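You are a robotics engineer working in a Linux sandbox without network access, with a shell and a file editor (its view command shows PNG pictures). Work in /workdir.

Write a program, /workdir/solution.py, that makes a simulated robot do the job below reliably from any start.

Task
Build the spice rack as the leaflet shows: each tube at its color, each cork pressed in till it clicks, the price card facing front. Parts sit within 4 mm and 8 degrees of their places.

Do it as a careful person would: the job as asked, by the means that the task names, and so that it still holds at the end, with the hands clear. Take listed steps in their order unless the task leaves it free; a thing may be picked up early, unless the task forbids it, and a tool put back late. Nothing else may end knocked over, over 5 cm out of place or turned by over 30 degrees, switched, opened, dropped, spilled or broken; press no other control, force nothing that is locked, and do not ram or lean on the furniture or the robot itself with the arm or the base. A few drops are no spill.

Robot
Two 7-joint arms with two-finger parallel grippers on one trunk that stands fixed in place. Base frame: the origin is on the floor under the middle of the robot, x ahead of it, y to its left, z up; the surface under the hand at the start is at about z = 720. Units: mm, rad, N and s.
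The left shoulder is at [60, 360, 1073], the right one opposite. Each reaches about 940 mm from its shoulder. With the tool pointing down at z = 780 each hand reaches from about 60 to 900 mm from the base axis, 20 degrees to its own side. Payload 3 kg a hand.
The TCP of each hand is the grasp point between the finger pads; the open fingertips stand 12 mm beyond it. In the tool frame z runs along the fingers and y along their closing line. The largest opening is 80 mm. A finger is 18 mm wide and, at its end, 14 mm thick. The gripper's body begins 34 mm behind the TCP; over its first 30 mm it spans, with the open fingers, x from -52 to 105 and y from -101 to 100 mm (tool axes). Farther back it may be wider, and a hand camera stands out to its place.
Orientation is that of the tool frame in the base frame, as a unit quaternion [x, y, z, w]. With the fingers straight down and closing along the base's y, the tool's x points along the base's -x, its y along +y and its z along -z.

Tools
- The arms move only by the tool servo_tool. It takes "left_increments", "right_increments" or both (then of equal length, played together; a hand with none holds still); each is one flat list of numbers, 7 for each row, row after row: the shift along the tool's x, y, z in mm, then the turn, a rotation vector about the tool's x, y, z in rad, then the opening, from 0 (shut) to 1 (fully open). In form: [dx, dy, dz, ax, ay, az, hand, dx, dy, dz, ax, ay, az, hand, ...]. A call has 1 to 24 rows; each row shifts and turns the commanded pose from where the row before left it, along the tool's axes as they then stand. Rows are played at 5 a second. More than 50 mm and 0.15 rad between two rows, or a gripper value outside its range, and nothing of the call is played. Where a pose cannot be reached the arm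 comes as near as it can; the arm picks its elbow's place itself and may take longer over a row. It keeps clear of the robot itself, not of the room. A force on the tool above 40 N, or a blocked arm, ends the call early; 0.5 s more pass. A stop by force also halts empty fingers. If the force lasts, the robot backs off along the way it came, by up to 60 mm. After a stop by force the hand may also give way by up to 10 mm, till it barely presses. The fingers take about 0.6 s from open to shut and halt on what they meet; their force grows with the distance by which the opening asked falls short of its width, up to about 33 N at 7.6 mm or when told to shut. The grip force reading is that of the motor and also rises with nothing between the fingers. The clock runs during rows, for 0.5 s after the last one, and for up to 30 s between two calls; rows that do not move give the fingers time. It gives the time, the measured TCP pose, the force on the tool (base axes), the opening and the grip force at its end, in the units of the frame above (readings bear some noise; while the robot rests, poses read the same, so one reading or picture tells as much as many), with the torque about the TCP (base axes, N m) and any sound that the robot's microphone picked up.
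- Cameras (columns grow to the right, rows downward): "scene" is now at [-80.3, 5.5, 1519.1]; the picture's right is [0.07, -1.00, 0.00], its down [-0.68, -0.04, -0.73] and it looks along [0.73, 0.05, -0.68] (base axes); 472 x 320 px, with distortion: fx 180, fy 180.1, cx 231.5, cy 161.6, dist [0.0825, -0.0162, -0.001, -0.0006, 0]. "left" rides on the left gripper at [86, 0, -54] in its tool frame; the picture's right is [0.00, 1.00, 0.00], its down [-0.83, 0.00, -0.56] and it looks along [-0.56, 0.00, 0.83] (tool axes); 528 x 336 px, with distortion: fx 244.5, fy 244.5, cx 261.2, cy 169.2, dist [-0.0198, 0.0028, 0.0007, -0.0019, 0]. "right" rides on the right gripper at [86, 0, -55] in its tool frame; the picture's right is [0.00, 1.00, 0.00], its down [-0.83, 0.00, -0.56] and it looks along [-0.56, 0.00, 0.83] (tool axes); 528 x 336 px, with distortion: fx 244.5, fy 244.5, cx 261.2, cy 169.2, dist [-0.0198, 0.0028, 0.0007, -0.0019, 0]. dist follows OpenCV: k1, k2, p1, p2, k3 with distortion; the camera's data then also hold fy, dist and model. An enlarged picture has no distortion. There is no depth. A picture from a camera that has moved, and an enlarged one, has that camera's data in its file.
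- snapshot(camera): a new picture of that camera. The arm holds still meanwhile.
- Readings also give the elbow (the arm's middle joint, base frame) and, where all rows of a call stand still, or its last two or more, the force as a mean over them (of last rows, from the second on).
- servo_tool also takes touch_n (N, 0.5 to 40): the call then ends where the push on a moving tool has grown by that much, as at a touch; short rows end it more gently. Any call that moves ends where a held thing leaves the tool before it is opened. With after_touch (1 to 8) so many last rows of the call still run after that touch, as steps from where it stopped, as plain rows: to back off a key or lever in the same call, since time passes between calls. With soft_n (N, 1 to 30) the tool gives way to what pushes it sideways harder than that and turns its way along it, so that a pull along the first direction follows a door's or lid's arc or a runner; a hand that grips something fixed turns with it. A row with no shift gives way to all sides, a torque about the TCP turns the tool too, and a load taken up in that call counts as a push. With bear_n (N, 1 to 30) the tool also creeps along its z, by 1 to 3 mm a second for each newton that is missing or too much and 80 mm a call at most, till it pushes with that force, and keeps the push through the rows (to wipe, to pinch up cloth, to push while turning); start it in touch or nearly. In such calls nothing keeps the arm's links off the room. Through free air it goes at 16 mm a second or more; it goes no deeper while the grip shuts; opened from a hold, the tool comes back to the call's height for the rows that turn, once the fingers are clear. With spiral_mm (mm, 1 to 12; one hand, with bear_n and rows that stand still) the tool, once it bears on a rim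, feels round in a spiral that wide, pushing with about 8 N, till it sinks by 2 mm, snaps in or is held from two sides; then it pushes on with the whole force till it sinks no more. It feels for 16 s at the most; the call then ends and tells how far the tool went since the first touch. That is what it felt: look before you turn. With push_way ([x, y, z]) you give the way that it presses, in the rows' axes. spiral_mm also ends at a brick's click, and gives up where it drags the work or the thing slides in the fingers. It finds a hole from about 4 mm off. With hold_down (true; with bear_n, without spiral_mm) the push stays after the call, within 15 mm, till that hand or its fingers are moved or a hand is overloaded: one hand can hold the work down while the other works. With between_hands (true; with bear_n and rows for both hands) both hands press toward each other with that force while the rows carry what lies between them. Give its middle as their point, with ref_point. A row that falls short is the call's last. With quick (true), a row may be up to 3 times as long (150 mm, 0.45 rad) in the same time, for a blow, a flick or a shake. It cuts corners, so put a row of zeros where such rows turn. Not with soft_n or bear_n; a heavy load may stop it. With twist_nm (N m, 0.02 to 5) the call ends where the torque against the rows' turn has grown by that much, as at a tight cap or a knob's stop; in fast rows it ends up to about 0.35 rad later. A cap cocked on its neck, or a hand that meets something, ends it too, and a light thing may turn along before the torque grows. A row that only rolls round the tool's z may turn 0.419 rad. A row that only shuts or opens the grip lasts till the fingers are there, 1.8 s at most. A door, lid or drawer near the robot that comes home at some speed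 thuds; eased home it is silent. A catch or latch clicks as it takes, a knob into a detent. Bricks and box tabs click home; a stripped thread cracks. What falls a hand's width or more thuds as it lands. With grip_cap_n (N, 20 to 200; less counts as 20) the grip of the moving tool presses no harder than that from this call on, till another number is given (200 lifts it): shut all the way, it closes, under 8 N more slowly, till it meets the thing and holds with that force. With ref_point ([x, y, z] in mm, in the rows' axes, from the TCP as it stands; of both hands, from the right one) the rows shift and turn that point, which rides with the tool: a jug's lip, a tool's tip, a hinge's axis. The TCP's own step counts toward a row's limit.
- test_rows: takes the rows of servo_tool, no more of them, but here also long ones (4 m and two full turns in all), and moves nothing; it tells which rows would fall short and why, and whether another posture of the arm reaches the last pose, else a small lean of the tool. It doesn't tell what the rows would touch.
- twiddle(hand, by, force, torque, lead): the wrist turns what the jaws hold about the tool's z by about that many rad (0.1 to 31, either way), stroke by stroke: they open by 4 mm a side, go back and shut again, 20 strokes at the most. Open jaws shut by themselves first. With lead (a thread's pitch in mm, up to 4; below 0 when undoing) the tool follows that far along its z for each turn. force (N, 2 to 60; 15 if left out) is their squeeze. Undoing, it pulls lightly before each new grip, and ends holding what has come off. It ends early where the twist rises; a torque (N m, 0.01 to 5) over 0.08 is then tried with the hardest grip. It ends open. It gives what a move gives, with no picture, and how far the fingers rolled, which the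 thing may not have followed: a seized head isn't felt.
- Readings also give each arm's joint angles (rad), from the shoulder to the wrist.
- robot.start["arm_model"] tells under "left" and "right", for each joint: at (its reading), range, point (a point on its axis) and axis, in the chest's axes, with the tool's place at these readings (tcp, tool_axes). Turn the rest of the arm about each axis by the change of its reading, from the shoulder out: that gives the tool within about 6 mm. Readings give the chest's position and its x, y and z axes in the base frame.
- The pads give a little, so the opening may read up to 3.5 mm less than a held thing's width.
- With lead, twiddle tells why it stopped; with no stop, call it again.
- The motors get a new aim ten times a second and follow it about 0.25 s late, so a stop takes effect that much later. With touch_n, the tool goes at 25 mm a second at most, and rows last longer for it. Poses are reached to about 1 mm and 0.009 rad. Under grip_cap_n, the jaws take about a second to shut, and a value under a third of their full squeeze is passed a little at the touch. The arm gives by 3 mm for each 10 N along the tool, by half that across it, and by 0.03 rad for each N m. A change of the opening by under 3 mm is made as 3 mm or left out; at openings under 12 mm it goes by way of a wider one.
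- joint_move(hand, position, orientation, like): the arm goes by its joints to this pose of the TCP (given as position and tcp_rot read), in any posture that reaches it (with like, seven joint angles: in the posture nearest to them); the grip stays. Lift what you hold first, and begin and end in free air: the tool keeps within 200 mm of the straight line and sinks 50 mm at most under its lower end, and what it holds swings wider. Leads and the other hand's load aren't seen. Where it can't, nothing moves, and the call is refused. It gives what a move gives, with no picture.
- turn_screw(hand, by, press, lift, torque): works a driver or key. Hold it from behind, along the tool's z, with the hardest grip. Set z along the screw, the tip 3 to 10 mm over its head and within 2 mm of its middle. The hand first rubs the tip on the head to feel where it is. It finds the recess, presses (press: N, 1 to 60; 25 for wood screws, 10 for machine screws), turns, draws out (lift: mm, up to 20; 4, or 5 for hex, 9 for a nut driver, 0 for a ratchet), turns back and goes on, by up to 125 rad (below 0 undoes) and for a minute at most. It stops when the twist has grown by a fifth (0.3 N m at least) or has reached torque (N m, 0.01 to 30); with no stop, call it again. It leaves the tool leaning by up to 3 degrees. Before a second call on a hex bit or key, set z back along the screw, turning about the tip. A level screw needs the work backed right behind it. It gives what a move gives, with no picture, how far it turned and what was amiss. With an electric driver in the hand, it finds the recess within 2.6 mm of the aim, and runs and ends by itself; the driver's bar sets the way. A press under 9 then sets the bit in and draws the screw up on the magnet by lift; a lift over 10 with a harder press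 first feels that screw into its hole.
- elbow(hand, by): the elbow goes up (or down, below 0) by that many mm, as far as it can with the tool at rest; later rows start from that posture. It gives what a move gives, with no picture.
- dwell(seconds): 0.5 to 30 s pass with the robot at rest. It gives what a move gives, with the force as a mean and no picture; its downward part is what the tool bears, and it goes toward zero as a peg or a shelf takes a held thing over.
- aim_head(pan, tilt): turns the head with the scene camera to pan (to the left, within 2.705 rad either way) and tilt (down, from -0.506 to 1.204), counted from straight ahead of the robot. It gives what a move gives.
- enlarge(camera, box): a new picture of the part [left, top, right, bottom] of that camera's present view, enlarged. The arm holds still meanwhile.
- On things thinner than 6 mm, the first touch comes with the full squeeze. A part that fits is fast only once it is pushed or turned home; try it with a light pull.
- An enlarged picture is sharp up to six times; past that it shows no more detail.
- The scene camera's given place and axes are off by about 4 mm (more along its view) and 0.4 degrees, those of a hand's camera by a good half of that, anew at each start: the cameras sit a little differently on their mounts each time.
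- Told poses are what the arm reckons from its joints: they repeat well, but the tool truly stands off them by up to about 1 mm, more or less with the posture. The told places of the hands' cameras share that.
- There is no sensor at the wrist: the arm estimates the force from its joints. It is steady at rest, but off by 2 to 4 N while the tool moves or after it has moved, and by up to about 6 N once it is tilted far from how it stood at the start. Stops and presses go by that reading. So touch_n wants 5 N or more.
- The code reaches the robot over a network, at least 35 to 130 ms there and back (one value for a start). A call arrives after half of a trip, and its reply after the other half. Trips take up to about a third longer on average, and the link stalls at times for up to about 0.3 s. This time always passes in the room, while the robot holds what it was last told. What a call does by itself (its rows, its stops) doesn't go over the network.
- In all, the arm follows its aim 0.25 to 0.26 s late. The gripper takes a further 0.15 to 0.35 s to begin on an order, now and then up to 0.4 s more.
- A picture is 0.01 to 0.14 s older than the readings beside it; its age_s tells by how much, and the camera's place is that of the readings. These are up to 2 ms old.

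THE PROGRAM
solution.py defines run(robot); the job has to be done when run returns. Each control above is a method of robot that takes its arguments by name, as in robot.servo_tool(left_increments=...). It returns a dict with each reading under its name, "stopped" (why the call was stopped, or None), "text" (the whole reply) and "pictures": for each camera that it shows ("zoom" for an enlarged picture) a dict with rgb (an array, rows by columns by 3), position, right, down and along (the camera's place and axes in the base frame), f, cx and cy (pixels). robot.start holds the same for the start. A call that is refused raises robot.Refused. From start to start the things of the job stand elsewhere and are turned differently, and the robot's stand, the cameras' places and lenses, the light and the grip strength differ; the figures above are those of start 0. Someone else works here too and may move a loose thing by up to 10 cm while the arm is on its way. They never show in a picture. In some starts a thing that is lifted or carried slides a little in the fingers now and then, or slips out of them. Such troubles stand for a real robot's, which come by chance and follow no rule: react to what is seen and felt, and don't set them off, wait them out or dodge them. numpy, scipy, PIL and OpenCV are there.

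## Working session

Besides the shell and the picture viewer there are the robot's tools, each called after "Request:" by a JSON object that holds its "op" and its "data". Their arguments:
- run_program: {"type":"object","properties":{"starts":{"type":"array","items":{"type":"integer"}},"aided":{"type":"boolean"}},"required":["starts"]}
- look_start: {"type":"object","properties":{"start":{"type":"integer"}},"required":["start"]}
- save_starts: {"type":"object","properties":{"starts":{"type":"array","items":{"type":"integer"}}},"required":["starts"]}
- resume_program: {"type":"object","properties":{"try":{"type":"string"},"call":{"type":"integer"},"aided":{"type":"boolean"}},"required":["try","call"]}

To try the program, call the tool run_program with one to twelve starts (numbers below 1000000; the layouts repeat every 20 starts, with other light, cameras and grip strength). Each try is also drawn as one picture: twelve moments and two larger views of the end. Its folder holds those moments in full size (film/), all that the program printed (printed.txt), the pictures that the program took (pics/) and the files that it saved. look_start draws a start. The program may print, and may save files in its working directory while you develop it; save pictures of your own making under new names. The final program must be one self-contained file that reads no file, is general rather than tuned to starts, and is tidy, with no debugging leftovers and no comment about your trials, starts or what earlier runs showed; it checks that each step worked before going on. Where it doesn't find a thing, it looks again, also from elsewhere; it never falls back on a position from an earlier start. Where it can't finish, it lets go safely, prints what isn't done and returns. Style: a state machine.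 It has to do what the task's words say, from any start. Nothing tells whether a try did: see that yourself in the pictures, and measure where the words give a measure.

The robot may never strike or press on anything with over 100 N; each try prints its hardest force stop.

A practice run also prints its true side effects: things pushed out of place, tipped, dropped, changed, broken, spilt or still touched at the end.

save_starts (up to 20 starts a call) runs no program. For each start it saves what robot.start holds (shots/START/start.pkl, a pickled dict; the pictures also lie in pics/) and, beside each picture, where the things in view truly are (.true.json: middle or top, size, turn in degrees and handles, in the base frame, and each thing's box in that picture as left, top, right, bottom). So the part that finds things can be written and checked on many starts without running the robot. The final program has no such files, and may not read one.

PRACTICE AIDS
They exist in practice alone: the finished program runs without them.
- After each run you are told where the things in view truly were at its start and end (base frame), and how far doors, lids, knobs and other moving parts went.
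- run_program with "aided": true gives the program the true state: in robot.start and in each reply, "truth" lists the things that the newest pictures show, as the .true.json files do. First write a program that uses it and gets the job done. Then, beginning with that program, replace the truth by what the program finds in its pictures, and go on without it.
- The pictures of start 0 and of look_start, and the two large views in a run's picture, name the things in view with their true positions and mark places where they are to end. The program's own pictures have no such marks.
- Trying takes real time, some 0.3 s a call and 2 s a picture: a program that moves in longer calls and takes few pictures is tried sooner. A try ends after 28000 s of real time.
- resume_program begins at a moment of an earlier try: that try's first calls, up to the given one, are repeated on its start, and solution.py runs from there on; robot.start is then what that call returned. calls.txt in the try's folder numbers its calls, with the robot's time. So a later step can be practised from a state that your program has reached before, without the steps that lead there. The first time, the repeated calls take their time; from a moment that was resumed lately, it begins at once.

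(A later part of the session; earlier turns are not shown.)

```bash
cd /workdir && cp src/final.py solution.py && cp -r src src_065 && python3 -m py_compile solution.py && (python3 -m pyflakes solution.py 2>&1 | head -5); awk 'length>112{print FILENAME": "FNR": "length}' solution.py; grep -n "\.rests(" solution.py; grep -n -A8 "^ENDS = " solution.py; md5sum solution.py
```

```text
python3.13: No module named pyflakes
845:ENDS = Kind("end", END, count=2, width=12, room=10, sunk=12, symmetry=180,
846-            grips=((0, 12, 2, 24), (0, 40, -10, 16)),
847-            leans=(0, 90), rescues=((0, 50, -14, 18), (0, 62, -14, 18), (0, -40, 14, 18), (0, -28, 14, 18)))
848-FLAT_ENDS = replace(ENDS, width=52, room=7,
849-                    rescues=(*((side, pitch, 9.5, 20) for pitch in (-38, -30) for side in (90, -90)),
850-                             (90, -70, 7.5, 0), (90, -90, 6.5, 0), (90, -110, 7.5, 0), (90, -70, 7.5, 12)))
851-RAILS = Kind("rail", RAIL, count=1, width=52, room=10, sunk=0, symmetry=180,
852-             grips=((-90, 25, 0, 4), (90, 25, 0, 4)))
853-TUBES = Kind("tube", TUBE, count=8, width=22, room=5, sunk=26, symmetry=0,
dff6d10807d6832efa20fcaaedf859be  solution.py
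```

Request:
{"op": "run_program", "data": {"starts": [135]}}

```text
start 135: the program ran to its end; ended at 852 s after 517 calls; force stops 0; side effects: none; picture: runs/065_start135/film.png
truly, at the start (base frame, mm): dark rack end middle [672.0, 305.0, 767.0], turned -90.0 degrees; dark rack end middle [672.0, 375.0, 767.0], turned -90.0 degrees; holed rack rail middle [677.0, 70.0, 745.0], turned -90.0 degrees; yellow turmeric tube middle [857.0, 393.0, 779.0], turned -90.0 degrees; red paprika tube middle [767.0, 341.0, 779.0], turned -90.0 degrees; green matcha tube middle [857.0, 289.0, 779.0], turned -90.0 degrees; cream garlic tube middle [767.0, 445.0, 779.0], turned -90.0 degrees; brown cacao tube middle [767.0, 289.0, 779.0], turned -90.0 degrees; pink rock salt tube middle [857.0, 341.0, 779.0], turned -90.0 degrees; black nigella tube middle [767.0, 393.0, 779.0], turned -90.0 degrees; purple beet tube middle [857.0, 445.0, 779.0], turned -90.0 degrees; spice price card middle [667.0, -175.0, 754.0], turned -90.0 degrees; cork stopper middle [747.0, -155.0, 744.0], turned 90.0 degrees; cork stopper middle [747.0, -207.0, 744.0], turned 90.0 degrees; cork stopper middle [747.0, -259.0, 744.0], turned 90.0 degrees; cork stopper middle [747.0, -311.0, 744.0], turned 90.0 degrees
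truly, at the end (base frame, mm): dark rack end middle [825.0, -82.0, 772.0], turned -90.0 degrees; dark rack end middle [825.0, 222.0, 772.0], turned -90.0 degrees; holed rack rail middle [825.0, 70.0, 801.0], turned -90.0 degrees; yellow turmeric tube middle [824.0, 190.0, 785.0], turned -147.0 degrees; red paprika tube middle [825.0, 156.0, 785.0], turned -143.0 degrees; green matcha tube middle [825.0, 122.0, 785.0], turned -139.0 degrees; cream garlic tube middle [825.0, 87.0, 785.0], turned -152.0 degrees; brown cacao tube middle [825.0, 53.0, 785.0], turned -139.0 degrees; pink rock salt tube middle [825.0, 18.0, 785.0], turned -144.0 degrees; black nigella tube middle [825.0, -16.0, 785.0], turned -147.0 degrees; purple beet tube middle [824.0, -50.0, 785.0], turned -157.0 degrees; spice price card middle [782.0, 71.0, 760.0], turned -90.0 degrees; cork stopper middle [824.0, 190.0, 837.0], turned 63.0 degrees; cork stopper middle [825.0, 122.0, 837.0], turned 82.0 degrees; cork stopper middle [825.0, 53.0, 837.0], turned 136.0 degrees; cork stopper middle [825.0, -16.0, 837.0], turned 141.0 degrees
the rack is built
```

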